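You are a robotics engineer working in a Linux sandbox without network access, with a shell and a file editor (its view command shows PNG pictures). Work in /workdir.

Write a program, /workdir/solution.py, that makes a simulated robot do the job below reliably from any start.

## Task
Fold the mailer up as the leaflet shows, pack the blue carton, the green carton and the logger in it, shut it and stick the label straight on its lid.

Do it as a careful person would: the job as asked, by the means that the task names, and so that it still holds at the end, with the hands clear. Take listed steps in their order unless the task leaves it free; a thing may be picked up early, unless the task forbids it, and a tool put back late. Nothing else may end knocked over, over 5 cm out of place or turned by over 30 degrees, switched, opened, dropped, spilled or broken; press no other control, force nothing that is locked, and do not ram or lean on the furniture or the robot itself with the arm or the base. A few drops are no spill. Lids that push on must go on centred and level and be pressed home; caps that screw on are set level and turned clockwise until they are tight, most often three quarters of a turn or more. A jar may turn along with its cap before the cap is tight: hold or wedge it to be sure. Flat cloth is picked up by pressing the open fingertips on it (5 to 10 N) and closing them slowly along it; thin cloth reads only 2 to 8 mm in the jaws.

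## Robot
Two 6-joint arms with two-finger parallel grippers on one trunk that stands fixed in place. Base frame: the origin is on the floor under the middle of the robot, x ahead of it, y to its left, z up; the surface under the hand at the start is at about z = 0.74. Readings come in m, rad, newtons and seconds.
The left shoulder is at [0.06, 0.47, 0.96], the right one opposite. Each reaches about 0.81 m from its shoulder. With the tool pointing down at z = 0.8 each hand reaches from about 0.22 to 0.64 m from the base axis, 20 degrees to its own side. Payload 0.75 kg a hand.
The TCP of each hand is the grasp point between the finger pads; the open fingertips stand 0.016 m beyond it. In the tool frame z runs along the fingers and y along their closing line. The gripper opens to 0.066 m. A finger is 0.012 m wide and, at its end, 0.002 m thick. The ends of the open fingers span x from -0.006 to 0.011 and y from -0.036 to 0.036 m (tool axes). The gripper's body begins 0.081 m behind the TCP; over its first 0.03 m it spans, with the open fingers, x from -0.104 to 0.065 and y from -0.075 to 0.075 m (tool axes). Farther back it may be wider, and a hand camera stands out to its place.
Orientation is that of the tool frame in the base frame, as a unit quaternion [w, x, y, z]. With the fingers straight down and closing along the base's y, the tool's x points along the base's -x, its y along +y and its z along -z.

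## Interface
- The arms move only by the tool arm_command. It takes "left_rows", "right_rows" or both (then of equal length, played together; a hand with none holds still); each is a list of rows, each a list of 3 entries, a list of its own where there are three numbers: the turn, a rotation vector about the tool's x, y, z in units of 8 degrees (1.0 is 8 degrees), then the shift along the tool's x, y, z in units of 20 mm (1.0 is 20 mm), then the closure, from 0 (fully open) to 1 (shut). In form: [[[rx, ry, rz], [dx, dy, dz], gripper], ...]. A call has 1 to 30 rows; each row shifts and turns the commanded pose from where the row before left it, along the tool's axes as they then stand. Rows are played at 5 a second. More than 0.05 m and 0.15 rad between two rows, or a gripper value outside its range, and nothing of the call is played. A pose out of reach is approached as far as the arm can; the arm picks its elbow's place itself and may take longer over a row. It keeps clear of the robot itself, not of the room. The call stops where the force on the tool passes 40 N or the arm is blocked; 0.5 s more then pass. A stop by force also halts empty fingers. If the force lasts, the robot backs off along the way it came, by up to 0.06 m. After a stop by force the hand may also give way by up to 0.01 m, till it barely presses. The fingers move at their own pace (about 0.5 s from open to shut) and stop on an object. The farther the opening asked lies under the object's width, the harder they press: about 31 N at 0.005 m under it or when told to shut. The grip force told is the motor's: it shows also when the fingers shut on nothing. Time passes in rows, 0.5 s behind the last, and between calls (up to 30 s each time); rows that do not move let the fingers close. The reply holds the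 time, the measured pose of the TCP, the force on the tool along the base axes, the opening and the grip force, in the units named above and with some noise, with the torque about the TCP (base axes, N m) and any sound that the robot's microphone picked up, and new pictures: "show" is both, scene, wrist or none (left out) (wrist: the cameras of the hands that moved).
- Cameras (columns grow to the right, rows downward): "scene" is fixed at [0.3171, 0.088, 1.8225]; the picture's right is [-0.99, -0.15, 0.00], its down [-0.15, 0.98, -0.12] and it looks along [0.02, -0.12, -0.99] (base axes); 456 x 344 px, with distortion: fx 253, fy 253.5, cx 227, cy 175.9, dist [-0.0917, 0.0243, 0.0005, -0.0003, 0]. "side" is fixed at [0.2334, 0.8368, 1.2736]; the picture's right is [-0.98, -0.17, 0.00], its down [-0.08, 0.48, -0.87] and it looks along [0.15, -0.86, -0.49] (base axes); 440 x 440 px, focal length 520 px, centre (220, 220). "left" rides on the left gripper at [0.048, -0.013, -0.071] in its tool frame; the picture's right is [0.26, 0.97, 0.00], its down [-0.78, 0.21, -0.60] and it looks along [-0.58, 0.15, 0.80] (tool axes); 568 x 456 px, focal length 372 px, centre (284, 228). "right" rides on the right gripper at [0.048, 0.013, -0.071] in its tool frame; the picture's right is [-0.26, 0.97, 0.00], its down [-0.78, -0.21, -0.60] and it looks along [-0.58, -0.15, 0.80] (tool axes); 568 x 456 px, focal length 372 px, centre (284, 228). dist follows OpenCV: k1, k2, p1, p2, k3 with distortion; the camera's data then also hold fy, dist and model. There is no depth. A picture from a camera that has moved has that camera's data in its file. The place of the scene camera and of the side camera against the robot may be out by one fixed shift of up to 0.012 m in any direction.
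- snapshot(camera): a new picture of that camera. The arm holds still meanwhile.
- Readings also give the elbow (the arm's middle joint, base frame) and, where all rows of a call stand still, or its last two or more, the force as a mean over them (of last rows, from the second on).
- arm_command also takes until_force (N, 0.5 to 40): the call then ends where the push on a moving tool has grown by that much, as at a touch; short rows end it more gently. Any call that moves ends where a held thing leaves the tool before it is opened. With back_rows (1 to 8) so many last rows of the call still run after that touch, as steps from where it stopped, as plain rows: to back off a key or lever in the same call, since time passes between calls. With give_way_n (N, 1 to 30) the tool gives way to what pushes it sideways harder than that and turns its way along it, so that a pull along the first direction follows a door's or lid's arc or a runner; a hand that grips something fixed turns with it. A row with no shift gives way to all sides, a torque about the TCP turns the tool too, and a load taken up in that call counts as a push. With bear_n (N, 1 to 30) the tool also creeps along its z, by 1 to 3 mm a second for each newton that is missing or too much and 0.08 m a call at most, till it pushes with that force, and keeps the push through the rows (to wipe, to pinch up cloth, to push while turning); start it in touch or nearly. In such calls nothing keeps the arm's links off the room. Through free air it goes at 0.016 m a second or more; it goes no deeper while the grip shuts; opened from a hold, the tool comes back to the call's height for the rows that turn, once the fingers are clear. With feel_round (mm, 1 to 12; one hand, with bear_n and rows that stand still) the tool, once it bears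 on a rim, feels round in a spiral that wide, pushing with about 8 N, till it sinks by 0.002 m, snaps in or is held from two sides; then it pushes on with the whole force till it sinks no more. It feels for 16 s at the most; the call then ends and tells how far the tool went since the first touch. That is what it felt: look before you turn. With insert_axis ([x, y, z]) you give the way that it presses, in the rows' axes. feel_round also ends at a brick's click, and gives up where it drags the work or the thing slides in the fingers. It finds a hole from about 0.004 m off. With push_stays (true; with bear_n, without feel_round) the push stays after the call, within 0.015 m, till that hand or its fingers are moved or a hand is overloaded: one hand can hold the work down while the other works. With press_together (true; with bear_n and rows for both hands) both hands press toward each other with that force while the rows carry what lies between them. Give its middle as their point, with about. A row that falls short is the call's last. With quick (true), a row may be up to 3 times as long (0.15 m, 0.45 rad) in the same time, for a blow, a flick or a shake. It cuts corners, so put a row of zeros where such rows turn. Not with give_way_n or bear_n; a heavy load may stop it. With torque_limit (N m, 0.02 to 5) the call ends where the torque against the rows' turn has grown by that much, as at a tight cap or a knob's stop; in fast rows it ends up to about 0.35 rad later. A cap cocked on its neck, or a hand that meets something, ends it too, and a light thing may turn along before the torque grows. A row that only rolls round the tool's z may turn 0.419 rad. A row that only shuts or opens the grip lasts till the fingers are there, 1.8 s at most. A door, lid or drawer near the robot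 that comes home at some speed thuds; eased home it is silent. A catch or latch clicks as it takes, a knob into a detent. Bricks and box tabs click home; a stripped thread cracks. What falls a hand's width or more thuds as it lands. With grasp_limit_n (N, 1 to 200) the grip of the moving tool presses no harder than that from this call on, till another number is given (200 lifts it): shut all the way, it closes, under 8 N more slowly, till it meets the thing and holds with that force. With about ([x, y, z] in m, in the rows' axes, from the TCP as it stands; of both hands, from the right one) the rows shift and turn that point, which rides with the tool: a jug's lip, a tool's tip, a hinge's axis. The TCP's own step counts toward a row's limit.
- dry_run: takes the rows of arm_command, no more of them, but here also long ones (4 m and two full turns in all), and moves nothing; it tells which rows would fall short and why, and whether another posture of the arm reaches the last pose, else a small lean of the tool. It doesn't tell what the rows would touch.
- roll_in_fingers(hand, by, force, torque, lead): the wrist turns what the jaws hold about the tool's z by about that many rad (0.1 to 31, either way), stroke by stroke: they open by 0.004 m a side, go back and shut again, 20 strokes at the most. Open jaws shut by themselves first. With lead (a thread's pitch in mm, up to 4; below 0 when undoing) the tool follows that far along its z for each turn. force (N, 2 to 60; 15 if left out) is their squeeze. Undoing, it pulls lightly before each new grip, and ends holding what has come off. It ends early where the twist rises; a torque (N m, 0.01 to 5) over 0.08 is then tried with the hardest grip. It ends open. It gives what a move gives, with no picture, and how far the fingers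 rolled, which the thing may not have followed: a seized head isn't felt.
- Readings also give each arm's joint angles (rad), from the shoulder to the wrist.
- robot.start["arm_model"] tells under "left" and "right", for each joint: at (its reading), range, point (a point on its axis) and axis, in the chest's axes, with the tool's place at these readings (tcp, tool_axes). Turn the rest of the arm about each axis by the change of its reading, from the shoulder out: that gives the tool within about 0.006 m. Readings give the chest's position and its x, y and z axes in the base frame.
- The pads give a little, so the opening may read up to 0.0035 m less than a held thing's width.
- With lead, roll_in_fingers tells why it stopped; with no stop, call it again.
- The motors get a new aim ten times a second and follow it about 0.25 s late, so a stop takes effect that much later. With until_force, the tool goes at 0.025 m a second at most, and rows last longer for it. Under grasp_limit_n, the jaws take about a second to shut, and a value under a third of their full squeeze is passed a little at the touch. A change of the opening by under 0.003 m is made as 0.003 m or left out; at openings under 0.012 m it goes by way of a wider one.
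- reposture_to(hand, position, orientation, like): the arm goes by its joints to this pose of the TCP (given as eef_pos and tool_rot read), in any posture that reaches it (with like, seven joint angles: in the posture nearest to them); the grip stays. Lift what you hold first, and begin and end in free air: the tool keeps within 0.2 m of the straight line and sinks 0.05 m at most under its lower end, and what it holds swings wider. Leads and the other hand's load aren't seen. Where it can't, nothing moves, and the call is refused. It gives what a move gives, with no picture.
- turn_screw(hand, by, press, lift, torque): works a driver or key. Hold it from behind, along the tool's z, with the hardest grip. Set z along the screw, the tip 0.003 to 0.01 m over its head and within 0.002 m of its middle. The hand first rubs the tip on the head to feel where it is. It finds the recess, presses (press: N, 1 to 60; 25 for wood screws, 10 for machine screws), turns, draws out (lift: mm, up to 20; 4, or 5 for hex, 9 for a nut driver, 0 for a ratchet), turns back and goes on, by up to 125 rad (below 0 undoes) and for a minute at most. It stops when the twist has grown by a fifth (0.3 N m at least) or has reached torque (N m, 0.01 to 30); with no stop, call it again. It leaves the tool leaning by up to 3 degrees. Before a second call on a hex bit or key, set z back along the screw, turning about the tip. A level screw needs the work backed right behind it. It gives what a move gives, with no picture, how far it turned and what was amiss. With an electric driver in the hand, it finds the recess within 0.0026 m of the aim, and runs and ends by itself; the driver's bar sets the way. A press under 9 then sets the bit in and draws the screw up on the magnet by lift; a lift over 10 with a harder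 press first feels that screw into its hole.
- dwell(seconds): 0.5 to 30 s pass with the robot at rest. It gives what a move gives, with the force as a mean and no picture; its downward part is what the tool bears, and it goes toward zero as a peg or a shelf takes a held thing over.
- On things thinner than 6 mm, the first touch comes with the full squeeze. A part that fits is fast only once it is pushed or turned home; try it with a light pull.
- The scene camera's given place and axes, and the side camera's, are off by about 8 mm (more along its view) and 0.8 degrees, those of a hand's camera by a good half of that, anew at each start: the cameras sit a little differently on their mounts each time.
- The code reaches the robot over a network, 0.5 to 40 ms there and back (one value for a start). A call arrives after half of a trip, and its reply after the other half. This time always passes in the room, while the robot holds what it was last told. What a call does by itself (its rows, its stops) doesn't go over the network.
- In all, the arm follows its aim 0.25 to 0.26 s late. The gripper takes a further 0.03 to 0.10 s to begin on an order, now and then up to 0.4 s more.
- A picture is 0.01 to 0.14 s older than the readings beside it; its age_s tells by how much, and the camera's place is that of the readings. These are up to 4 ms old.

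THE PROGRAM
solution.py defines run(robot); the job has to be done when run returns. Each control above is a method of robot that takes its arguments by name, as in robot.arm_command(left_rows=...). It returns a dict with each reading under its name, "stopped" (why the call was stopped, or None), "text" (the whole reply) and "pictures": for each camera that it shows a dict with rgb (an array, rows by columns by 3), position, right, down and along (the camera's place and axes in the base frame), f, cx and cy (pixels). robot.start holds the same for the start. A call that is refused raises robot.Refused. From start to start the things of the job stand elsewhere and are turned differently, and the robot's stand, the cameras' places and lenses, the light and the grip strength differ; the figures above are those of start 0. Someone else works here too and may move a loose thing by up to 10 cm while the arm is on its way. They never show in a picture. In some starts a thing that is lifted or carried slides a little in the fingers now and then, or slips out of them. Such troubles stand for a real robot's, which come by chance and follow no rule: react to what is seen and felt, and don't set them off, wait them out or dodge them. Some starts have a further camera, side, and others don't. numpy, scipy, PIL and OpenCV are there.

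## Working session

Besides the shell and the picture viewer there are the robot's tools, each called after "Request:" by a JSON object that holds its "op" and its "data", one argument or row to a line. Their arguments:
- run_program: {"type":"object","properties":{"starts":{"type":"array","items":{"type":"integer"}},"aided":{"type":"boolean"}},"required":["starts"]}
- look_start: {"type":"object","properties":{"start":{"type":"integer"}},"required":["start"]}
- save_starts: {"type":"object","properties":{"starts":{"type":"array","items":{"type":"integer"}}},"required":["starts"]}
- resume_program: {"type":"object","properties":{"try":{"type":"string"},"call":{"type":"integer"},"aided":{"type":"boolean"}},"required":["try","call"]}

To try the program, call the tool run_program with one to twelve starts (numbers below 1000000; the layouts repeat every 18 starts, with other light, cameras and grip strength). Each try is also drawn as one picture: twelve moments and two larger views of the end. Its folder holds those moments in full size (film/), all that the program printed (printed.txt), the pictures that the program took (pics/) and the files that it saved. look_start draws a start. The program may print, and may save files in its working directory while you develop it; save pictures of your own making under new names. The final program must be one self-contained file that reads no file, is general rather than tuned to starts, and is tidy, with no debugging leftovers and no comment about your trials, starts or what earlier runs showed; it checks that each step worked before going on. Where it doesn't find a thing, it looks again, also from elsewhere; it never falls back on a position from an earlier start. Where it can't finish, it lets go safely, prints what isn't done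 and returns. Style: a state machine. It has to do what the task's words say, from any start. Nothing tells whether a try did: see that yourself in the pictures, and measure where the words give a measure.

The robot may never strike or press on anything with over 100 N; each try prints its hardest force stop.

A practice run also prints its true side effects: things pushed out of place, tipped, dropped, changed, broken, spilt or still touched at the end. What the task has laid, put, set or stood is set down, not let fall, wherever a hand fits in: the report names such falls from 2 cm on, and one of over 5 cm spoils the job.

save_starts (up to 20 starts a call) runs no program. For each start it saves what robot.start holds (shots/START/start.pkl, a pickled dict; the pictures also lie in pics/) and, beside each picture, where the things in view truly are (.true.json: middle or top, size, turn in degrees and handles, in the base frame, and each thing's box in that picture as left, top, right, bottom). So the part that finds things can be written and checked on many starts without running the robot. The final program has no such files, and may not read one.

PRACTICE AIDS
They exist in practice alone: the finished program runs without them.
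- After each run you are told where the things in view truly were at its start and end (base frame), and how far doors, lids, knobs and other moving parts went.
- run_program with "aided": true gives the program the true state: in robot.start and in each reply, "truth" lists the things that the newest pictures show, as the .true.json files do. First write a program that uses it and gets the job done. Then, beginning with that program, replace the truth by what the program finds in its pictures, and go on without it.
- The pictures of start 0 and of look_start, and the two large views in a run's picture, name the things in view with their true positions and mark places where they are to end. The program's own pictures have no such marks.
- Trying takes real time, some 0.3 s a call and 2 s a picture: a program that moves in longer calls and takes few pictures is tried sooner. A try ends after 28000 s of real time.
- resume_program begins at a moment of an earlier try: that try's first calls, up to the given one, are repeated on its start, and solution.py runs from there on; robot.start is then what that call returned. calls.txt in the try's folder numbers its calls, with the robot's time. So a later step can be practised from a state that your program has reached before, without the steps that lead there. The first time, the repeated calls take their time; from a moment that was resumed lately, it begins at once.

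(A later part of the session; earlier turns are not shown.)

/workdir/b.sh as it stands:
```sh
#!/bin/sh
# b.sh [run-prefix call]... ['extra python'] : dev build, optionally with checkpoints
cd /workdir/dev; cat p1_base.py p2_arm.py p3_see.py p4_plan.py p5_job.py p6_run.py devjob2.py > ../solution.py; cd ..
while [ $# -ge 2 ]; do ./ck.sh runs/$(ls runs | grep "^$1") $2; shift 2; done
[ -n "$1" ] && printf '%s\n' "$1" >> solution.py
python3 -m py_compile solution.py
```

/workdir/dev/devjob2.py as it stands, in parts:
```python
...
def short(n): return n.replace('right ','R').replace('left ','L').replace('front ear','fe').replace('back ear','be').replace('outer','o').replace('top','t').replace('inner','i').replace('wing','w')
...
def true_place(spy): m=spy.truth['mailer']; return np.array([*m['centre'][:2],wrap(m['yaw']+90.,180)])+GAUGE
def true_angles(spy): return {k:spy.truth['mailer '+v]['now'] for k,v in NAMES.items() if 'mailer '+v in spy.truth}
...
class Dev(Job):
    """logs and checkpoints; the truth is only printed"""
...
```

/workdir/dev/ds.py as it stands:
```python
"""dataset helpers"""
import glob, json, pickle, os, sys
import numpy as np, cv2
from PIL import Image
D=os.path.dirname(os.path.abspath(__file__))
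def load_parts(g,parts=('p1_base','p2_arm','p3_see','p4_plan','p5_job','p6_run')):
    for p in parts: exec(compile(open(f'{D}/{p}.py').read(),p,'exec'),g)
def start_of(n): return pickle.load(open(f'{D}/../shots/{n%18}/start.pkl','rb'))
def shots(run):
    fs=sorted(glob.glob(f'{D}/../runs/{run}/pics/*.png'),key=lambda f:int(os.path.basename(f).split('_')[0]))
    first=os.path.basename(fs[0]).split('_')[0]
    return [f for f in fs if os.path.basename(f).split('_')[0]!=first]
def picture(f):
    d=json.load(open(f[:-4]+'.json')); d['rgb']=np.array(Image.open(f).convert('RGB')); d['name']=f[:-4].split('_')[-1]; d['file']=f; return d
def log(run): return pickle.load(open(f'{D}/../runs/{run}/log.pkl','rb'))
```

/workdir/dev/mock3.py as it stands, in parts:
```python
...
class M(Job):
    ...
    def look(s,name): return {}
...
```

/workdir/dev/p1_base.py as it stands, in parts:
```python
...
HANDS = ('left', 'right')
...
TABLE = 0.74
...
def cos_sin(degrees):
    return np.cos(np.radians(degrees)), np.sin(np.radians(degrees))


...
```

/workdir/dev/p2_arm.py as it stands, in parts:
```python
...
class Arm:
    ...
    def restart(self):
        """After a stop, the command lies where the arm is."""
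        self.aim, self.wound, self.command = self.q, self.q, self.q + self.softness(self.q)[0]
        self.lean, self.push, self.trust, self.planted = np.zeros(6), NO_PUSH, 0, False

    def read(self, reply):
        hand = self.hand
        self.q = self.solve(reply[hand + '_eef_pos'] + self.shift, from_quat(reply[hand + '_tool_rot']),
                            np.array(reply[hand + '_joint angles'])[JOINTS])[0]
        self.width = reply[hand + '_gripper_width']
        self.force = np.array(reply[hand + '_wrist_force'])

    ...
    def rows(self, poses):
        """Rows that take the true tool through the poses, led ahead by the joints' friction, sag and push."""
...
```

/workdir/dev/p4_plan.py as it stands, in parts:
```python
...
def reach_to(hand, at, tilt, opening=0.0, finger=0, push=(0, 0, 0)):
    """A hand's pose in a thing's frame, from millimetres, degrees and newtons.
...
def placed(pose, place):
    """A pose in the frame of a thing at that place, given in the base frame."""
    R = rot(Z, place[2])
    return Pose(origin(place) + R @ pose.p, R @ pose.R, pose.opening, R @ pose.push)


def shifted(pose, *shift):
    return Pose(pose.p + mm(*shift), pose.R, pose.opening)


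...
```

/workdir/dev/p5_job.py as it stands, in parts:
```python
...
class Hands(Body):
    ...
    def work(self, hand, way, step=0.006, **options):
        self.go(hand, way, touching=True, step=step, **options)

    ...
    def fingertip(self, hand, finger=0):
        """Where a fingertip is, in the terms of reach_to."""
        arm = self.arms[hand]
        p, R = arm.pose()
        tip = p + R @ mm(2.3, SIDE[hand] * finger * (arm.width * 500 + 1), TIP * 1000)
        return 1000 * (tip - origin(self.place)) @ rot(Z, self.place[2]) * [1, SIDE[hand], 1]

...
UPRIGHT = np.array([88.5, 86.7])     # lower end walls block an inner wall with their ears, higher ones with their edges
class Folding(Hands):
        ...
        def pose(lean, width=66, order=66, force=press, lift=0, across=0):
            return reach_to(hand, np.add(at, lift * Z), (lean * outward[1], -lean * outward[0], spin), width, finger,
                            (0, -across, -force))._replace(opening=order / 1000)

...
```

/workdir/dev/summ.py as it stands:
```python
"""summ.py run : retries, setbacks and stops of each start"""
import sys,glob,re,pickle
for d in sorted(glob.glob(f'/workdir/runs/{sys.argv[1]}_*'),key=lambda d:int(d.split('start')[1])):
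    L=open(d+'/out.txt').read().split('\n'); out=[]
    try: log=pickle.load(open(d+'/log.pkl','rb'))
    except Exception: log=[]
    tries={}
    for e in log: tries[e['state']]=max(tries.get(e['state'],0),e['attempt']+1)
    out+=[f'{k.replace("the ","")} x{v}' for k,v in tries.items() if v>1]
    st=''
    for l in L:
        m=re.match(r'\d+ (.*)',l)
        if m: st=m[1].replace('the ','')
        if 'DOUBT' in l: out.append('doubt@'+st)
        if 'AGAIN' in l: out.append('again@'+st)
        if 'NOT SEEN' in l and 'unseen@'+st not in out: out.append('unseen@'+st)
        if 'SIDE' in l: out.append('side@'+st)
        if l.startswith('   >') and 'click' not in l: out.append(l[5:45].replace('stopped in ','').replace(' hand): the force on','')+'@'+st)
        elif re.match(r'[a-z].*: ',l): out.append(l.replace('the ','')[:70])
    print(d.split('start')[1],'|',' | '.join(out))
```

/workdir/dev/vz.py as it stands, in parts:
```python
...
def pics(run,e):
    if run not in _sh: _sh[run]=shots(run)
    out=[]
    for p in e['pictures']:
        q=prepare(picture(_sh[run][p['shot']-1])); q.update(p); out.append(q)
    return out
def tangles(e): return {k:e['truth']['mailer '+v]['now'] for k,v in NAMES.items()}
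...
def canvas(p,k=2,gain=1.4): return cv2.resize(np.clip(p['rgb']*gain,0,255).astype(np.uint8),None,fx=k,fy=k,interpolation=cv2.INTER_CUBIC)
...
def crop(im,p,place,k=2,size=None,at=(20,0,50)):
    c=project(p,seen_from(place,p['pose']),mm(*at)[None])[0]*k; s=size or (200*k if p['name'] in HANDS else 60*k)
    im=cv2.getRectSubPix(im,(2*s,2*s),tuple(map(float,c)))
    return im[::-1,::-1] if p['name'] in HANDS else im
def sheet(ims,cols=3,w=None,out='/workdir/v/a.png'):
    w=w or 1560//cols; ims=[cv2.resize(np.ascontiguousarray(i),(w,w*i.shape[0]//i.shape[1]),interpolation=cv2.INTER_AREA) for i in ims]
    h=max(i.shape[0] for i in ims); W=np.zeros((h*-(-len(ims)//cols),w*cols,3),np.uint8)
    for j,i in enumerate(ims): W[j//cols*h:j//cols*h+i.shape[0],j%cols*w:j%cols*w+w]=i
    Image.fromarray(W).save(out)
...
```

```bash
cd /workdir; cat dev/vz.py dev/devjob2.py; cat dev/e52.py; cat dev/show.py
```

```text
"""vision dev helpers"""
import sys; sys.path.insert(0,'/workdir/dev')
from ds import *
load_parts(globals()); exec(open('/workdir/dev/devjob2.py').read())
_sh={}
def pics(run,e):
    if run not in _sh: _sh[run]=shots(run)
    out=[]
    for p in e['pictures']:
        q=prepare(picture(_sh[run][p['shot']-1])); q.update(p); out.append(q)
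    return out
def tangles(e): return {k:e['truth']['mailer '+v]['now'] for k,v in NAMES.items()}
def tplace(e): m=e['truth']['mailer']; return np.array([*m['centre'][:2],wrap(m['yaw']+90.,180)])+e['gauge']
def tthing(e,n): t=e['truth'][n]; return Thing(np.array(t['centre'])+e['gauge'],rot(Z,t['yaw']))
def canvas(p,k=2,gain=1.4): return cv2.resize(np.clip(p['rgb']*gain,0,255).astype(np.uint8),None,fx=k,fy=k,interpolation=cv2.INTER_CUBIC)
def lines(im,p,pose,P,k=2,col=(255,255,0),closed=True):
    P=np.vstack([np.linspace(a,b,6) for a,b in zip(P,np.roll(P,-1,0))][:None if closed else -1])
    cv2.polylines(im,[np.round(((project(p,pose,P)+.5)*k-.5)*8).astype(np.int32)],closed,col,1,cv2.LINE_AA,3)
def draw(p,place,angles,k=2,col=(255,255,0),im=None):
    im=canvas(p,k) if im is None else im
    for n,(R,t) in panel_poses(angles).items(): lines(im,p,seen_from(place,p['pose']),BLANK[n][3]@R.T+t,k,col)
    return im
def crop(im,p,place,k=2,size=None,at=(20,0,50)):
    c=project(p,seen_from(place,p['pose']),mm(*at)[None])[0]*k; s=size or (200*k if p['name'] in HANDS else 60*k)
    im=cv2.getRectSubPix(im,(2*s,2*s),tuple(map(float,c)))
    return im[::-1,::-1] if p['name'] in HANDS else im
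def sheet(ims,cols=3,w=None,out='/workdir/v/a.png'):
    w=w or 1560//cols; ims=[cv2.resize(np.ascontiguousarray(i),(w,w*i.shape[0]//i.shape[1]),interpolation=cv2.INTER_AREA) for i in ims]
    h=max(i.shape[0] for i in ims); W=np.zeros((h*-(-len(ims)//cols),w*cols,3),np.uint8)
    for j,i in enumerate(ims): W[j//cols*h:j//cols*h+i.shape[0],j%cols*w:j%cols*w+w]=i
    Image.fromarray(W).save(out)
def fangles(e):
    """truth angles mended by the panels' centres"""
    a=tangles(e); pl=tplace(e); R=rot(Z,pl[2]); out=dict(a)
    for n in NAMES:
        t=e['truth']['mailer '+NAMES[n]]; c=(np.array(t['centre'])+e['gauge']-origin(pl))@R
        o=BLANK[n][3]; mid=(o.min(0)+o.max(0))/2
        def err(x): P=panel_poses({**out,n:x})[n]; return np.linalg.norm(P[0]@mid+P[1]-c)
        if 'top' in n or 'mailer '+NAMES[n] not in e['fresh']: continue
        xs=np.arange(-10,140,1.); es=[err(x) for x in xs]
        if err(out[n])>min(es)+0.0035: out[n]=xs[np.argmin(es)]
    return out
def inspects(run): return [e for e in log(run) if e['kind']=='inspect']
import pickle, time, traceback, base64, zlib
np.set_printoptions(linewidth=200,suppress=True,precision=1)
class Spy:
    def __init__(s,robot): s.rb=robot; s.start=robot.start; s.Refused=robot.Refused; s.n=0; s.shots=0; s.truth={}; s.fresh=set(); s.note(robot.start)
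    def note(s,r):
        for t in r.get('truth') or []: s.truth[t['name']]=t; s.fresh.add(t['name'])
        for l in r.get('text','').split('\n'):
            if ': [' not in l and not l.startswith(('time_s','left_gr','right_gr','left_hand','taken')) and l.strip() and 'picture' not in l and 'stops so far' not in l and 'held thing left' not in l: print('   >',s.n,l[:160])
        return r
    def __getattr__(s,k):
        f=getattr(s.rb,k)
        def g(**kw):
            s.n+=1; s.shots+=k=='snapshot'; return s.note(f(**kw))
        return g
NAMES={'front':'front wall','back':'back wall','lid':'lid','tuck':'tuck flap'}
for _h in HANDS: NAMES.update({_h+' '+a:_h+' '+b for a,b in (('back ear','back ear'),('front ear','front ear'),('wing','lid wing'),('outer','outer wall'),('top','wall top'),('inner','inner wall'))})
def short(n): return n.replace('right ','R').replace('left ','L').replace('front ear','fe').replace('back ear','be').replace('outer','o').replace('top','t').replace('inner','i').replace('wing','w')
GAUGE=np.zeros(3)
def true_place(spy): m=spy.truth['mailer']; return np.array([*m['centre'][:2],wrap(m['yaw']+90.,180)])+GAUGE
def true_angles(spy): return {k:spy.truth['mailer '+v]['now'] for k,v in NAMES.items() if 'mailer '+v in spy.truth}
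def true_thing(spy,name):
    t=spy.truth[name]; return Thing(np.array(t['centre'])+GAUGE,rot(Z,wrap(t['yaw']+90.,180) if name=='label' else t['yaw']))
CKPT=None; UNTIL=None; TRACE=False; SKIP=(); PEEK=(); TAIL=3
def _pack(v):
    if isinstance(v,(Thing,Pose)): return ('!'+type(v).__name__,tuple(v))
    if isinstance(v,dict): return {k:_pack(x) for k,x in v.items()}
    return v
def _unpack(v):
    if isinstance(v,tuple) and len(v)==2 and isinstance(v[0],str) and v[0][0]=='!': return globals()[v[0][1:]](*v[1])
    if isinstance(v,dict): return {k:_unpack(x) for k,x in v.items()}
    return v
def yaw_of(R): return np.degrees(np.arctan2(R[1,0],R[0,0]))
class Dev(Job):
    """logs and checkpoints; the truth is only printed"""
    log=[]; state=None; shown={}; seen=[]
    def look(s,name):
        p=super().look(name); p['shot']=s.robot.shots; s.seen=s.seen[-2:]+[p]; return p
    def record(s,kind,pictures,**more):
        keep=('name','pose','q','f','fy','cx','cy','dist','shot','position','right','down','along')
        s.log.append(dict(kind=kind,n=s.robot.n,state=s.state,attempt=s.attempt,pictures=[{k:p[k] for k in keep if k in p} for p in pictures],
            truth=dict(s.robot.truth),fresh=set(s.robot.fresh),place=s.place,angles=dict(s.angles),hands={h:(*a.pose(),a.width) for h,a in s.arms.items()},gauge=GAUGE.copy(),**_pack(more))); s.robot.fresh=set()
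    def calibrate_on_blank(s):
        super().calibrate_on_blank(); s.record('survey',s.pictures[:-len(s.fixed)])
        if s.robot.truth: GAUGE[:2]=(s.place-true_place(s.robot))[:2]; print('  gauge',GAUGE*1000,s.place-true_place(s.robot))
    def inspect(s,outcomes=({},)):
        before=(s.place,dict(s.angles)); n=s.robot.shots
        try: super().inspect(outcomes)
        finally: s.record('inspect',s.pictures,before=before,outcomes=outcomes)
        a=true_angles(s.robot); ch=[k for k,v in s.angles.items() if abs(v-s.shown.get(k,0))>2.5 or abs(a.get(k,0)-s.shown.get(k+'!',0))>5]
        s.shown={**s.shown,**{k:s.angles[k] for k in ch},**{k+'!':a.get(k,0) for k in ch}}
        print(f'  [{s.robot.n}]',' '.join(f'{short(k)}={s.angles[k]:.0f}'+(f'({a[k]:.0f})' if k in a else '') for k in ch),'|',s.place*[1000,1000,1],
              (s.place-true_place(s.robot))*[1000,1000,1] if a else '','AGAIN'*(s.robot.shots>n+3))
    def confirm(s,hands):
        ok=super().confirm(hands); s.record('confirm',s.seen[-2:],ok=ok)
        if not ok: print('  DOUBT')
        return ok
    def end_walls(s,hand):
        r=super().end_walls(hand); s.record('walls',s.seen[-2:]); a=true_angles(s.robot); print('  walls',r,[a.get(k) for k in ('front','back','left back ear','left front ear','right back ear','right front ear')]); return r
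    def spot(s,name,picture):
        ok=super().spot(name,picture); s.record('spot',[picture],name=name,ok=ok)
        if not ok: print('  NOT SEEN',name)
        elif name in s.robot.truth:
            t=relative(s.things[name],true_thing(s.robot,name)); print('  spot',name,t.p*1000,'%.1f'%wrap(yaw_of(t.R),360 if name=='label' else 180),'SIDE'*(s.sizes[name]!=ITEMS.get(name,LABEL)))
        return ok
    def sight_held(s,hand,name,held,camera,*a):
        try: new=super().sight_held(hand,name,held,camera,*a)
        finally: s.record('held',s.seen[-1:],name=name,held=held)
        d=relative(new,held); print('  held',name,d.p*1000,np.degrees(to_rotvec(d.R)),end='')
        print(' err',(absolute(new,Thing(*s.arms[hand].pose())).p-true_thing(s.robot,name).p)@rot(Z,s.place[2])*1000) if s.robot.truth else print()
        return new
    def packed(s,name):
        ok=super().packed(name)
        if ok and s.robot.truth:
            for n in ITEMS:
                t=relative(true_thing(s.robot,n),Thing(origin(s.place),rot(Z,s.place[2])))
                if abs(t.p[1])<0.09 and (n==name or name=='logger'): print('  in',n,t.p*1000,'%.0f'%wrap(yaw_of(t.R),180),'tilt',s.robot.truth[n]['tilt'])
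        return ok
    def labelled(s):
        ok=super().labelled()
        if ok:
            print('  label seen at',s.label_at,end=' ')
            if s.robot.truth: t=relative(true_thing(s.robot,'label'),Thing(origin(s.place),rot(Z,s.place[2]))); print('true',t.p*1000,'%.0f'%wrap(yaw_of(t.R),180),s.robot.truth['label']['foot_top_z'],end='')
            print()
        return ok
    def bring(s,acts,later=None):
        act=super().bring(acts,later)
        if len(acts)>1: print('  by',HANDS[acts.index(act)])
        return act
    def slide(s,goal): print('  slide',goal*[1000,1000,1]); super().slide(goal)
    def drag(s,goal): print('  drag',goal*[1000,1000,1]); super().drag(goal)
    def move(s,ways,**k):
        ok=super().move(ways,**k)
        if TRACE and s.place is not None and (k.get('touching') or not ok):
            for h in ways:
                a=s.arms[h]; e=1000*(a.pose()[0]-a.last[0])@rot(Z,s.place[2])*[1,SIDE[h],1]; print('     ',s.robot.n,h[0],'tip',s.fingertip(h),'err',e,'F',a.force,'w %.1f'%(a.width*1000))
        return ok
    def work(s,hand,way,**k):
        super().work(hand,way,**k)
        if s.rehearsed is None and s.state and s.state.startswith(PEEK):
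            for c in ('scene',*HANDS): s.look(c)
            a=true_angles(s.robot); m=s.robot.truth['mailer']
            print('     ',s.robot.n,hand[0],' '.join(f'{short(k)}={a[k]:.0f}' for k in a if abs(a[k])>3),'|',(true_place(s.robot)-s.place)*[1000,1000,1],m['tilt'],
                  *[f'{h[0]}{s.fingertip(h)}{1000*(s.arms[h].pose()[0]-s.arms[h].aimed()[0])@rot(Z,s.place[2])*[1,SIDE[h],1]} w{s.arms[h].width*1000:.0f}' for h in HANDS])
    def save(s):
        d={k:v for k,v in s.__dict__.items() if k not in ('robot','reply','room','arms','log','pictures','seen')}
        pickle.dump(dict(gauge=GAUGE,n=s.robot.n,truth=s.robot.truth,d=_pack(d),arms={h:{k:tuple(v) if k=='last' else v for k,v in a.__dict__.items()} for h,a in s.arms.items()},room=s.room.layers),open(f'ck_{s.robot.n}.pkl','wb'))
    def load(s):
        c=min((pickle.loads(zlib.decompress(base64.b64decode(k))) for k in CKPT),key=lambda c:sum(np.abs(c['arms'][h]['q']-s.arms[h].q).sum() for h in HANDS)); s.robot.n=c['n']; GAUGE[:]=c['gauge']; s.robot.truth=c['truth'] if s.robot.truth else {}; s.__dict__.update(_unpack(c['d']))
        for h,v in c['arms'].items(): a=Arm.__new__(Arm); a.__dict__.update(v); s.arms[h]=a
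        s.room=Room.__new__(Room); s.room.arms=s.arms; s.room.layers=c['room']
        if not s.things: s.things={n:true_thing(s.robot,n) for n in (*ITEMS,'label')}
        s.pictures=[s.look(n) for n in (*HANDS,'scene')]
    def states(s):
        states=super().states(); names=[x.name for x in states]
        return [x for x in states[names.index(s.state) if s.state else 0:names.index(UNTIL) if UNTIL else None] if x.name not in SKIP]
    def achieve(s,state):
        s.state=state.name
        if s.room: s.save()
        print(s.robot.n,state.name); super().achieve(state)
def run(robot):
    import contextlib
    with open('out.txt','w',buffering=1) as f, contextlib.redirect_stdout(f): run2(robot)
    print(''.join(open('out.txt').readlines()[-TAIL:]))
def run2(robot):
    job=Dev(Spy(robot)); t0=time.time(); undone='?'
    try:
        if CKPT: job.load()
        undone=job.work_through()
        if UNTIL and not undone: job.state=UNTIL; job.save()
        else: job.finish()
    except Exception: print(traceback.format_exc()[-700:])
    pickle.dump(job.log,open('log.pkl','wb')); print('undone',undone[:1],'calls',job.robot.n,'real %.0f s'%(time.time()-t0))
TAIL=1; UNTIL='lock the left side wall'
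_work=Dev.work
def peek(s,hand):
    for c in ('scene',*HANDS): s.look(c)
    a=true_angles(s.robot); m=s.robot.truth['mailer']; arm=s.arms[hand]; ta=s.robot.truth['mailer '+hand+' outer wall']
    print('  ',s.robot.n,' '.join(f'{short(k)}={a[k]:.0f}' for k in ('front','back',hand+' outer',hand+' top',hand+' inner')),'|',(true_place(s.robot)-s.place)*[1000,1000,1],'z %.0f'%(1000*(ta['centre'][2]-TABLE)),
          s.fingertip(hand,-1),1000*(arm.pose()[0]-arm.aimed()[0])@rot(Z,s.place[2])*[1,SIDE[hand],1],np.degrees(to_rotvec(arm.pose()[1]@arm.aimed()[1].T))@rot(Z,s.place[2]),'w%.1f g%.0f'%(arm.width*1000,s.reply[hand+'_gripper_force']),arm.force)
def work(s,hand,way,**k):
    _work(s,hand,way,**k)
    if s.rehearsed is None and s.state.startswith('roll') and s.state.split()[2]==hand and (k.get('counter') or 'rest' in k): peek(s,hand)
Dev.work=work
_st=Dev.states
Dev.states=lambda s:[x._replace(tries=1) for x in _st(s)]
from vz import *
import sys
sheet([canvas(picture(glob.glob(f'/workdir/runs/{sys.argv[1]}*/pics/{n}_*.png')[0]),1,2.0)[::-1,::-1] for n in sys.argv[2:]],3,500)
```

```bash
cd /workdir; ls runs | tail -15; for s in 68 70; do d=runs/096_start$s; ls $d | tr '\n' ' '; echo; grep -n -A12 "roll the left" $d/out.txt | cut -c1-220 | head -24; done; sed -n 312,336p runs/096_start68/calls.txt | cut -c1-200
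```

```text
093_start57
094_start57
095_start57
096_start66
096_start67
096_start68
096_start69
096_start70
096_start71
096_start73
096_start75
096_start77
096_start80
096_start82
096_start83
calls.txt ck_107.pkl ck_122.pkl ck_149.pkl ck_185.pkl ck_200.pkl ck_215.pkl ck_242.pkl ck_257.pkl ck_286.pkl ck_313.pkl ck_39.pkl ck_55.pkl ck_91.pkl film film.png log.pkl out.txt pics printed.txt solution.py 
48:313 roll the left inner wall in
49-  walls [89.8 84.9] [88.6, 85.1, 78.7, 77.5, 94.9, 95.7]
50-   > 327 heard: click, click
51:could not roll the left inner wall in: the mailer does not look as it should
52:undone ['roll the left inner wall in'] calls 344 real 1117 s
calls.txt ck_122.pkl ck_158.pkl ck_185.pkl ck_221.pkl ck_251.pkl ck_266.pkl ck_293.pkl ck_308.pkl ck_335.pkl ck_362.pkl ck_39.pkl ck_72.pkl ck_88.pkl film film.png log.pkl out.txt pics printed.txt solution.py 
53:362 roll the left inner wall in
54-  drag [460. -10. -20.]
55-  [374] Lo=47(42) | [454.4  -7.5 -18.9] [-1.1 -0.4  0.1] 
56-  walls [90.5 86.5] [89.4, 86.4, 77.9, 79.8, 108.2, 103.3]
57-   > 388 heard: click, click
58-   > 396 the right upper arm leant on something, up to 9 N
59-   > 400 the right upper arm leant on something, up to 10 N
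60-   > 400 heard: thud
61:could not roll the left inner wall in: the mailer does not look as it should
62:undone ['roll the left inner wall in'] calls 405 real 1311 s
312 606.7 s snapshot
313 606.8 s snapshot
314 613.9 s arm_command
315 613.9 s snapshot
316 613.9 s snapshot
317 615.1 s arm_command
318 618.9 s arm_command
319 621.4 s arm_command
320 621.4 s snapshot
321 621.4 s snapshot
322 626.5 s arm_command
323 627.6 s arm_command
324 630.3 s arm_command
325 636.2 s arm_command
326 638.1 s arm_command
327 640.5 s arm_command
328 642.8 s arm_command
329 647.0 s arm_command
330 649.4 s arm_command
331 655.8 s arm_command
332 655.8 s snapshot
333 655.8 s snapshot
334 655.9 s snapshot
335 667.5 s arm_command
336 667.5 s snapshot
```

```bash
cd /workdir; cat > /tmp/a.py <<'E'
exec(open('/workdir/dev/vz.py').read())
ims=[]
for run in ('096_start68','096_start70'):
    L=log(run)
    e=[x for x in L if x['kind']=='walls'][-1]
    P=pics(run,e); ims+= [crop(canvas(P[0]),P[0],e['place'],size=300), crop(canvas(P[1],4),P[1],e['place'],4,size=260)]
    print(run,e['n'],e['place'],{short(k):round(v) for k,v in tangles(e).items()})
    for x in L[-2:]:
        print(x['kind'],x['n'],x['truth']['mailer']['centre'],x['truth']['mailer']['tilt'])
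    import glob
    fs=sorted(glob.glob(f'/workdir/runs/{run}/pics/*_scene.png'))
    print([f[-14:] for f in fs[-5:]])
    ims.append(canvas(picture(fs[-3]),2))
sheet(ims)
E
python3 /tmp/a.py
```

```text
096_start68 321 [ 0.4 -0.  -8.3] {'front': 89, 'back': 85, 'lid': -1, 'tuck': 14, 'Lbe': 79, 'Lfe': 78, 'Lw': 0, 'Lo': 87, 'Lt': 0, 'Li': 15, 'Rbe': 95, 'Rfe': 96, 'Rw': 0, 'Ro': 44, 'Rt': 0, 'Ri': 15}
walls 321 [0.437, -0.008, 0.741] 0
inspect 342 [0.472, -0.552, 0.961] 65
['/350_scene.png', '/355_scene.png', '/369_scene.png', '/373_scene.png', '/377_scene.png']
096_start70 382 [  0.5  -0.  -18.9] {'front': 89, 'back': 86, 'lid': -1, 'tuck': 10, 'Lbe': 78, 'Lfe': 80, 'Lw': -12, 'Lo': 42, 'Lt': 1, 'Li': 16, 'Rbe': 108, 'Rfe': 103, 'Rw': -2, 'Ro': 44, 'Rt': 0, 'Ri': 15}
walls 382 [0.455, -0.007, 0.741] 0
inspect 403 [0.296, -0.335, 0.841] 79
['/413_scene.png', '/418_scene.png', '/431_scene.png', '/435_scene.png', '/439_scene.png']
```

View /workdir/v/a.png

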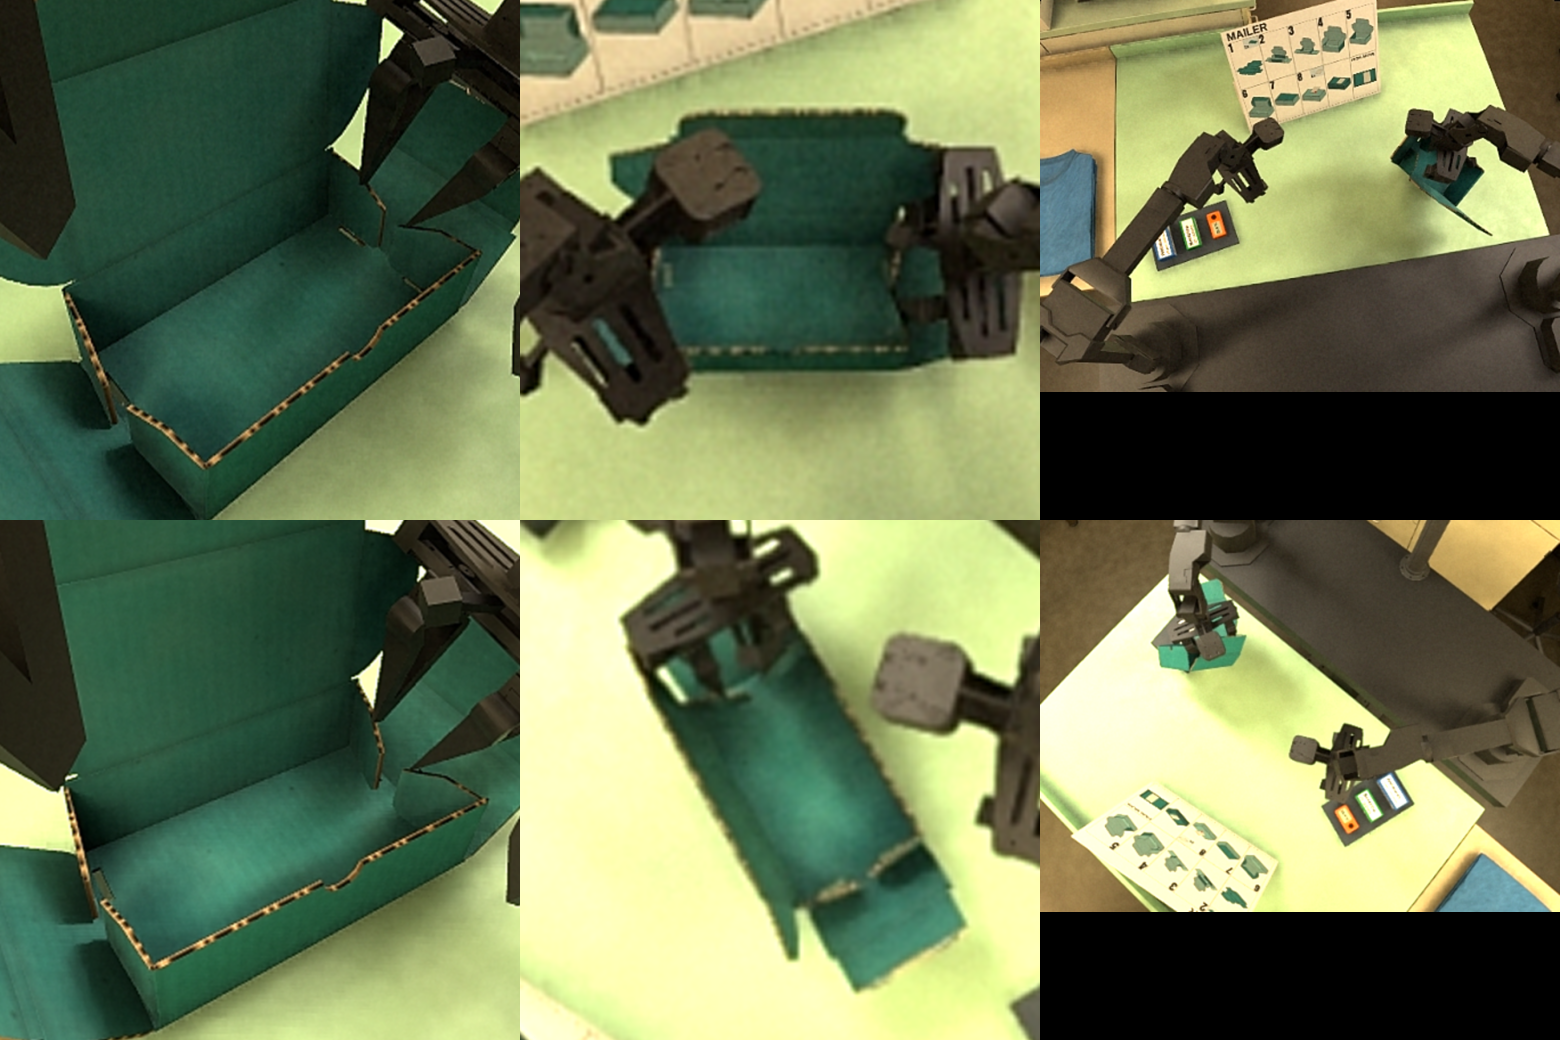

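```bash
cd /workdir; ls runs/096_start68/pics | tail -22 | grep png | tr '\n' ' '; ls runs/096_start70/pics | tail -22 | grep png| tr '\n' ' '; cat > /tmp/a.py <<'E'
exec(open('/workdir/dev/vz.py').read())
ims=[]
for run in ('096_start68','096_start70'):
    L=log(run)
    e=[x for x in L if x['kind']=='inspect'][-1]
    print({h:(np.round(v[0],3),v[2]) for h,v in e['hands'].items()})
    print({short(k):round(v) for k,v in tangles(e).items()})
    import glob
    fs=sorted(glob.glob(f'/workdir/runs/{run}/pics/*_right.png'))
    ims+=[canvas(picture(f),2,2.0)[::-1,::-1] for f in (fs[-3],fs[-1])]
    fs=sorted(glob.glob(f'/workdir/runs/{run}/pics/*_left.png'))
    ims.append(canvas(picture(fs[-3]),2,2)[::-1,::-1])
sheet(ims)
E
python3 /tmp/a.py
```

```text
354_left.png 355_scene.png 367_left.png 368_right.png 369_scene.png 371_left.png 372_right.png 373_scene.png 375_left.png 376_right.png 377_scene.png 417_left.png 418_scene.png 429_left.png 430_right.png 431_scene.png 433_left.png 434_right.png 435_scene.png 437_left.png 438_right.png 439_scene.png {'left': (array([0.3, 0.1, 1.1]), 0.066), 'right': (array([ 0.4, -0.6,  1.1]), 0.066)}
{'front': 87, 'back': 88, 'lid': -2, 'tuck': 14, 'Lbe': 90, 'Lfe': 90, 'Lw': 0, 'Lo': 90, 'Lt': 80, 'Li': 99, 'Rbe': 81, 'Rfe': 96, 'Rw': 0, 'Ro': 34, 'Rt': -1, 'Ri': 12}
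{'left': (array([ 0.2, -0. ,  1.1]), 0.0659), 'right': (array([ 0.2, -0.5,  1.1]), 0.0655)}
{'front': 88, 'back': 90, 'lid': 4, 'tuck': 10, 'Lbe': 90, 'Lfe': 90, 'Lw': 9, 'Lo': 90, 'Lt': 80, 'Li': 99, 'Rbe': 88, 'Rfe': 127, 'Rw': -1, 'Ro': -9, 'Rt': 11, 'Ri': 67}
```

View /workdir/v/a.png

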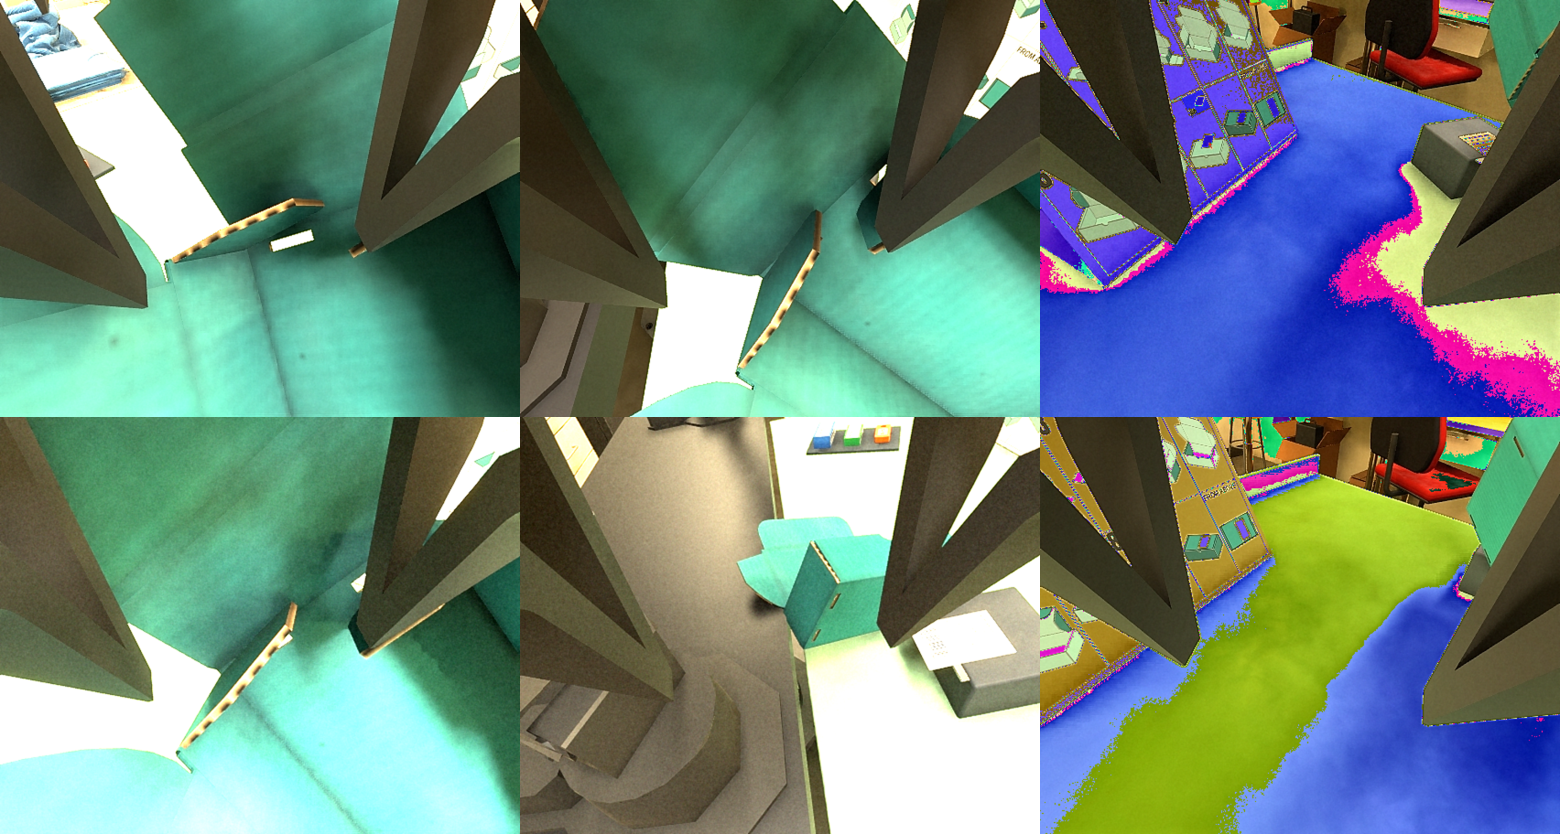

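```bash
cd /workdir; python3 dev/summ.py 096 | cut -c1-250; grep -h -B1 -A1 "click" runs/096_start*/out.txt | grep -c click; for d in runs/096_start*; do echo $d $(grep -E "click|roll the|lock the" $d/out.txt | sed 's/heard: //; s/inner wall in//; s/side wall//; s/ the//; s/click/c/g' | tr -d '\n' | tr -s ' '); done; sed -n 383,393p runs/096_start70/calls.txt; cat ck.sh
```

```text
66 | unseen@survey table
67 | unseen@survey table
68 | could not roll left inner wall in: mailer does not look as it should
69 | pry tuck flap x3
70 | fold left back ear in x2 | 396 the right upper arm leant on somethi@roll left inner wall in | 400 the right upper arm leant on somethi@roll left inner wall in | 400 heard: thud@roll left inner wall in | could not roll left inner wall in: mailer 
71 | 
73 | 
75 | roll left inner wall in x6 | roll left inner wall in: front and back walls do not come upright | roll left inner wall in: front and back walls do not come upright | roll left inner wall in: front and back walls do not come upright | roll left in
77 | pack logger x3 | pack logger: logger cannot be gripped where it lies | pack logger: logger cannot be gripped where it lies
80 | stick label on x2 | 598 row 16 (right hand): the @stick label on | stick label on: a move was stopped
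82 | unseen@survey table | side@survey table
83 | pack logger x2 | 487 heard: thud@pack logger | pack logger: logger has slipped out of fingers
21
runs/096_start66 338 roll left > 368 c, c375 lock left 375 roll right > 397 c, c404 lock right
runs/096_start67 313 roll left > 339 c, c346 lock left 346 roll right > 368 c, c375 lock right
runs/096_start68 313 roll left > 327 c, ccould not roll left : the mailer does not look as it shouldundone ['roll left '] calls 344 real 1117 s
runs/096_start69 391 roll left > 421 c, c428 lock left 428 roll right > 450 c, c457 lock right
runs/096_start70 362 roll left > 388 c, ccould not roll left : the mailer does not look as it shouldundone ['roll left '] calls 405 real 1311 s
runs/096_start71 336 roll left > 362 c, c369 lock left 369 roll right > 391 c, c398 lock right
runs/096_start73 335 roll left > 365 c, c372 lock left 372 roll right > 394 c, c401 lock right
runs/096_start75 309 roll left > 351 c, croll left : the front and back walls do not come uprightroll left : the front and back walls do not come uprightroll left : the front and back walls do not come uprightroll left : the front and back walls do not come uprightcould not roll left : it did not work in 6 attemptsundone ['roll left '] calls 469 real 1370 s
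runs/096_start77 340 roll left > 370 c, c377 lock left 377 roll right > 399 c, c406 lock right
runs/096_start80 350 roll left > 376 c, c383 lock left 383 roll right > 405 c, c412 lock right
runs/096_start82 347 roll left > 377 c, c384 lock left 384 roll right > 406 c, c413 lock right
runs/096_start83 356 roll left > 386 c, c393 lock left 393 roll right > 415 c, c422 lock right
383 710.2 s arm_command
384 711.5 s arm_command
385 714.1 s arm_command
386 719.5 s arm_command
387 722.0 s arm_command
388 724.8 s arm_command
389 727.1 s arm_command
390 731.3 s arm_command
391 733.6 s arm_command
392 740.1 s arm_command
393 740.1 s snapshot
#!/bin/sh
# ck.sh runs/xxx N : embed checkpoint in solution.py (several: the one nearest to the start's joints is used)
python3 -c "
import base64,zlib,sys
open('/workdir/solution.py','a').write('\nCKPT=(CKPT or [])+[%r]\n'%base64.b64encode(zlib.compress(open('/workdir/$1/ck_$2.pkl','rb').read())).decode())"
```

```bash
cd /workdir; cat > dev/e53.py <<'E'
TAIL=30; HOLD=20
def assume(s,hand,pose):
    a=s.arms[hand]; a.read(s.robot.start); a.restart(); rows,plan=a.rows([placed(pose,s.place)]*6); a.aim,a.wound,a.command,a.lean,a.push=plan[-1]; a.opening=pose.opening; a.last=placed(pose,s.place)
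def peek(s,tag):
    for c in ('scene','right'): s.look(c)
    a=true_angles(s.robot); m=s.robot.truth['mailer']
    print(tag,s.robot.n,' '.join(f'{short(k)}={a[k]:.0f}' for k in ('front','back','left inner','right front ear','right back ear')),(true_place(s.robot)-s.place)*[1000,1000,1],'z %.1f tilt %d'%(1000*(m['centre'][2]-TABLE),m['tilt']),
      *[f'{h[0]}{s.fingertip(h,-1)} F{s.arms[h].force}' for h in HANDS])
def trial(s):
    s.robot.truth.update({t['name']:t for t in s.robot.start.get('truth') or []}); s.look('scene'); s.place=true_place(s.robot)
    def on_ears(angles, force, v, lift=0):
        tips = []
        for sign, angle, along in zip((-1, 1), angles, (41, 28)):
            c, n = cos_sin(angle); height = 37 + (49.6 - along) * 0.596
            tips.append(np.array([sign * (54 + height * c - along * n), 1.4 + height * n + along * c]))
        (u, z), span = (tips[0] + tips[1]) / 2, tips[1] - tips[0]
        return reach_to('right', (u, v, z + lift), (20, 0, -85, np.degrees(np.arctan2(span[1], span[0]))), np.linalg.norm(span) - 2, 0, (0, -0.15 * force, -force))
    def pinch(v, z, width, order, force=0): return reach_to('left', (-9, v, z), (-10, 24, 0), width, 1, (0, 0, -force))._replace(opening=order / 1000)
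    held=on_ears(UPRIGHT+3,18,85); assume(s,'right',held); assume(s,'left',pinch(108,24,66,66))
    peek(s,'start')
    if HOLD: s.work('left',[pinch(108,14,66,66),pinch(108,14,66,66,HOLD)],step=0.004); peek(s,'held')
    for h in (0,6,12,20,35,60):
        s.work('right',[shifted(held,0,0,h)],step=0.025); peek(s,h)
    return []
Dev.work_through=trial; Dev.finish=lambda s:0
E
./b.sh 096_start68 313 096_start70 362 "$(cat dev/e53.py)"; grep -n "def shifted" -A4 dev/p4_plan.py; grep -n "def reach_to" -A16 dev/p4_plan.py
```

```text
23:def shifted(pose, *shift):
24-    return Pose(pose.p + mm(*shift), pose.R, pose.opening)
25-
26-
27-def turned(pose, point, turn):
3:def reach_to(hand, at, tilt, opening=0.0, finger=0, push=(0, 0, 0)):
4-    """A hand's pose in a thing's frame, from millimetres, degrees and newtons.
5-
6-    at is the place of one fingertip (finger 1 or -1) or of the middle between them (0). tilt is the lean to
7-    the hand's own side, the lean toward the robot, the spin about the fingers and, if any, a further swing
8-    toward the robot. v counts toward the hand's own side, so the same numbers serve both hands.
9-    """
10-    mirror = np.diag([1.0, SIDE[hand], 1.0])
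11-    outward, back, spin, swing = (*tilt, 0)[:4]
12-    R = mirror @ rot(Y, -swing) @ rot(X, -outward) @ rot(Y, -back) @ DOWN @ rot(Z, spin) @ mirror
13-    tip = mm(2.3, SIDE[hand] * finger * (opening / 2 + 1), TIP * 1000)
14-    return Pose(mirror @ mm(*at) - R @ tip, R, opening / 1000, mirror @ push)
15-
16-
17-def placed(pose, place):
18-    """A pose in the frame of a thing at that place, given in the base frame."""
19-    R = rot(Z, place[2])
```

Request:
{"op": "resume_program", "data": {
  "try": "096_start68",
  "call": 328,
  "aided": true
}}

```text
start 68: the program ran to its end; ended at 651 s after 27 calls; force stops 0; side effects: wj mailer is still touched; picture: runs/097_start68/film.png
truly, at the start (base frame, m): mailer middle [0.339, 0.022, 0.741], turned -69.0 degrees; blue carton middle [0.332, 0.458, 0.763], turned 11.0 degrees; mailer inside top [0.342, 0.024, 0.743], turned -69.0 degrees; green carton middle [0.346, 0.384, 0.758], turned 11.0 degrees; logger middle [0.36, 0.313, 0.757], turned 11.0 degrees; label middle [0.392, -0.294, 0.815], turned -119.0 degrees; mailer front wall middle [0.263, -0.006, 0.741], turned to 0.0 degrees (shut 90.0, open 0.0); mailer right front ear middle [0.305, -0.115, 0.741], turned to -0.0 degrees (shut 90.0, open 0.0); mailer left front ear middle [0.223, 0.102, 0.741], turned to -0.0 degrees (shut 90.0, open 0.0); mailer right outer wall middle [0.382, -0.093, 0.741], turned to -0.0 degrees (shut 90.0, open 0.0); mailer left outer wall middle [0.295, 0.138, 0.741], turned to -0.0 degrees (shut 90.0, open 0.0); mailer back wall middle [0.415, 0.051, 0.741], turned to -0.0 degrees (shut 90.0, open 0.0); mailer right wall top middle [0.393, -0.122, 0.741], turned to 0.0 degrees (shut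 90.0, open 0.0); mailer left wall top middle [0.284, 0.167, 0.741], turned to 0.0 degrees (shut 90.0, open 0.0); mailer right back ear middle [0.455, -0.058, 0.741], turned to 0.0 degrees (shut 90.0, open 0.0); mailer left back ear middle [0.372, 0.159, 0.741], turned to 0.0 degrees (shut 90.0, open 0.0)
truly, at the end (base frame, m): mailer middle [0.436, -0.012, 0.741], turned -99.0 degrees; blue carton middle [0.332, 0.458, 0.763], turned 11.0 degrees; mailer inside top [0.44, -0.013, 0.743], turned -99.0 degrees; green carton middle [0.346, 0.384, 0.758], turned 11.0 degrees; logger middle [0.36, 0.313, 0.757], turned 11.0 degrees; label middle [0.392, -0.294, 0.815], turned -119.0 degrees; mailer left inner wall middle [0.45, 0.076, 0.771], turned to 99.0 degrees (shut 90.0, open 0.0); mailer left outer wall middle [0.452, 0.083, 0.769], turned to 89.6 degrees (shut 90.0, open 0.0); mailer left front ear middle [0.421, 0.084, 0.768], turned to 89.5 degrees (shut 90.0, open 0.0); mailer left wall top middle [0.451, 0.08, 0.797], turned to 80.2 degrees (shut 90.0, open 0.0); mailer left back ear middle [0.482, 0.074, 0.769], turned to 89.5 degrees (shut 90.0, open 0.0); mailer right lid wing middle [0.478, -0.125, 0.85], turned to -0.5 degrees (shut 90.0, open 0.0); mailer front wall middle [0.383, -0.003, 0.769], turned to 89.8 degrees (shut 90.0, open 0.0); mailer right inner wall middle [0.411, -0.164, 0.807], turned to 14.5 degrees (shut 90.0, open 0.0); mailer lid middle [0.495, -0.022, 0.849], turned to -1.0 degrees (shut 90.0, open 0.0); mailer back wall middle [0.49, -0.021, 0.769], turned to 87.4 degrees (shut 90.0, open 0.0)
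truly, parts that move: mailer front wall turns from 90 (shut) to 0 (open) degrees: 0 at the start, 0 to 127.5 on the way, 89.8 at the end; mailer right front ear turns from 90 (shut) to 0 (open) degrees: -0 at the start, -0 to 138.2 on the way, 85.5 at the end; mailer left front ear turns from 90 (shut) to 0 (open) degrees: -0 at the start, -0 to 135.7 on the way, 89.5 at the end; mailer right outer wall turns from 90 (shut) to 0 (open) degrees: -0 at the start, -0.2 to 86.9 on the way, 43.6 at the end; mailer left outer wall turns from 90 (shut) to 0 (open) degrees: -0 at the start, -1.6 to 90.4 on the way, 89.6 at the end; mailer back wall turns from 90 (shut) to 0 (open) degrees: -0 at the start, -0.1 to 87.4 on the way, 87.4 at the end; mailer right wall top turns from 90 (shut) to 0 (open) degrees: 0 at the start, 0 to 7.6 on the way, 0.4 at the end; mailer left wall top turns from 90 (shut) to 0 (open) degrees: 0 at the start, -5 to 96.2 on the way, 80.2 at the end
start 319 front=72 back=69 Li=99 Rfe=102 Rbe=107 [0. 0. 0.] z 1.0 tilt 0 l[-4.  51.3 12.9] F[-5.   9.9  4.3] r[26.1 81.3 50.2] F[ 1.9  0.6 11.8]
held 322 front=72 back=69 Li=99 Rfe=102 Rbe=107 [-1.  0.  1.] z 1.0 tilt 0 l[-3.  49.2  5.8] F[ 5.9 -5.1 28. ] r[25.9 81.3 50.1] F[ 3.2 -0.3 10.3]
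0 325 front=72 back=69 Li=99 Rfe=86 Rbe=83 [-1.  0.  1.] z 1.0 tilt 0 l[-3.1 49.3  5.8] F[ 5.4 -5.1 29. ] r[32.1 72.4 67. ] F[ 0.9  1.9 -5.7]
6 328 front=72 back=69 Li=99 Rfe=86 Rbe=83 [-1.  0.  1.] z 1.0 tilt 0 l[-3.1 49.4  5.8] F[ 4.6 -2.  28.6] r[32.8 71.3 72.9] F[-0.4  0.3 -6.2]
12 331 front=72 back=69 Li=99 Rfe=86 Rbe=83 [-1.  0.  1.] z 1.0 tilt 0 l[-3.1 49.4  5.8] F[ 5.  -2.8 29.2] r[32.5 71.7 78.9] F[ 1.3  1.3 -6.5]
20 334 front=72 back=69 Li=99 Rfe=86 Rbe=83 [-1.  0.  1.] z 1.0 tilt 0 l[-3.1 49.3  5.8] F[ 4.5 -2.3 28.5] r[31.7 72.3 86.5] F[ 0.6 -0.5 -6.6]
35 337 front=72 back=69 Li=99 Rfe=86 Rbe=83 [-1.  0.  1.] z 1.0 tilt 0 l[-3.1 49.2  5.8] F[ 4.8 -2.7 29.5] r[ 30.5  73.2 101.5] F[-0.1  0.4 -5.7]
60 340 front=90 back=87 Li=99 Rfe=86 Rbe=83 [-1.  0.  1.] z 1.0 tilt 0 l[-3.2 49.2  5.8] F[ 4.  -2.5 29.6] r[ 30.4  73.5 126.6] F[ 0.2  0.  -6.1]
undone [] calls 340 real 23 s
```

```bash
cd /workdir; sed -i 's/^TAIL=30; HOLD=20/TAIL=30; HOLD=0/; s/for h in (0,6,12,20,35,60):/for h in (0,12,35):/' dev/e53.py; ./b.sh 096_start68 313 096_start70 362 "$(cat dev/e53.py)"
```

```text
(no output)
```

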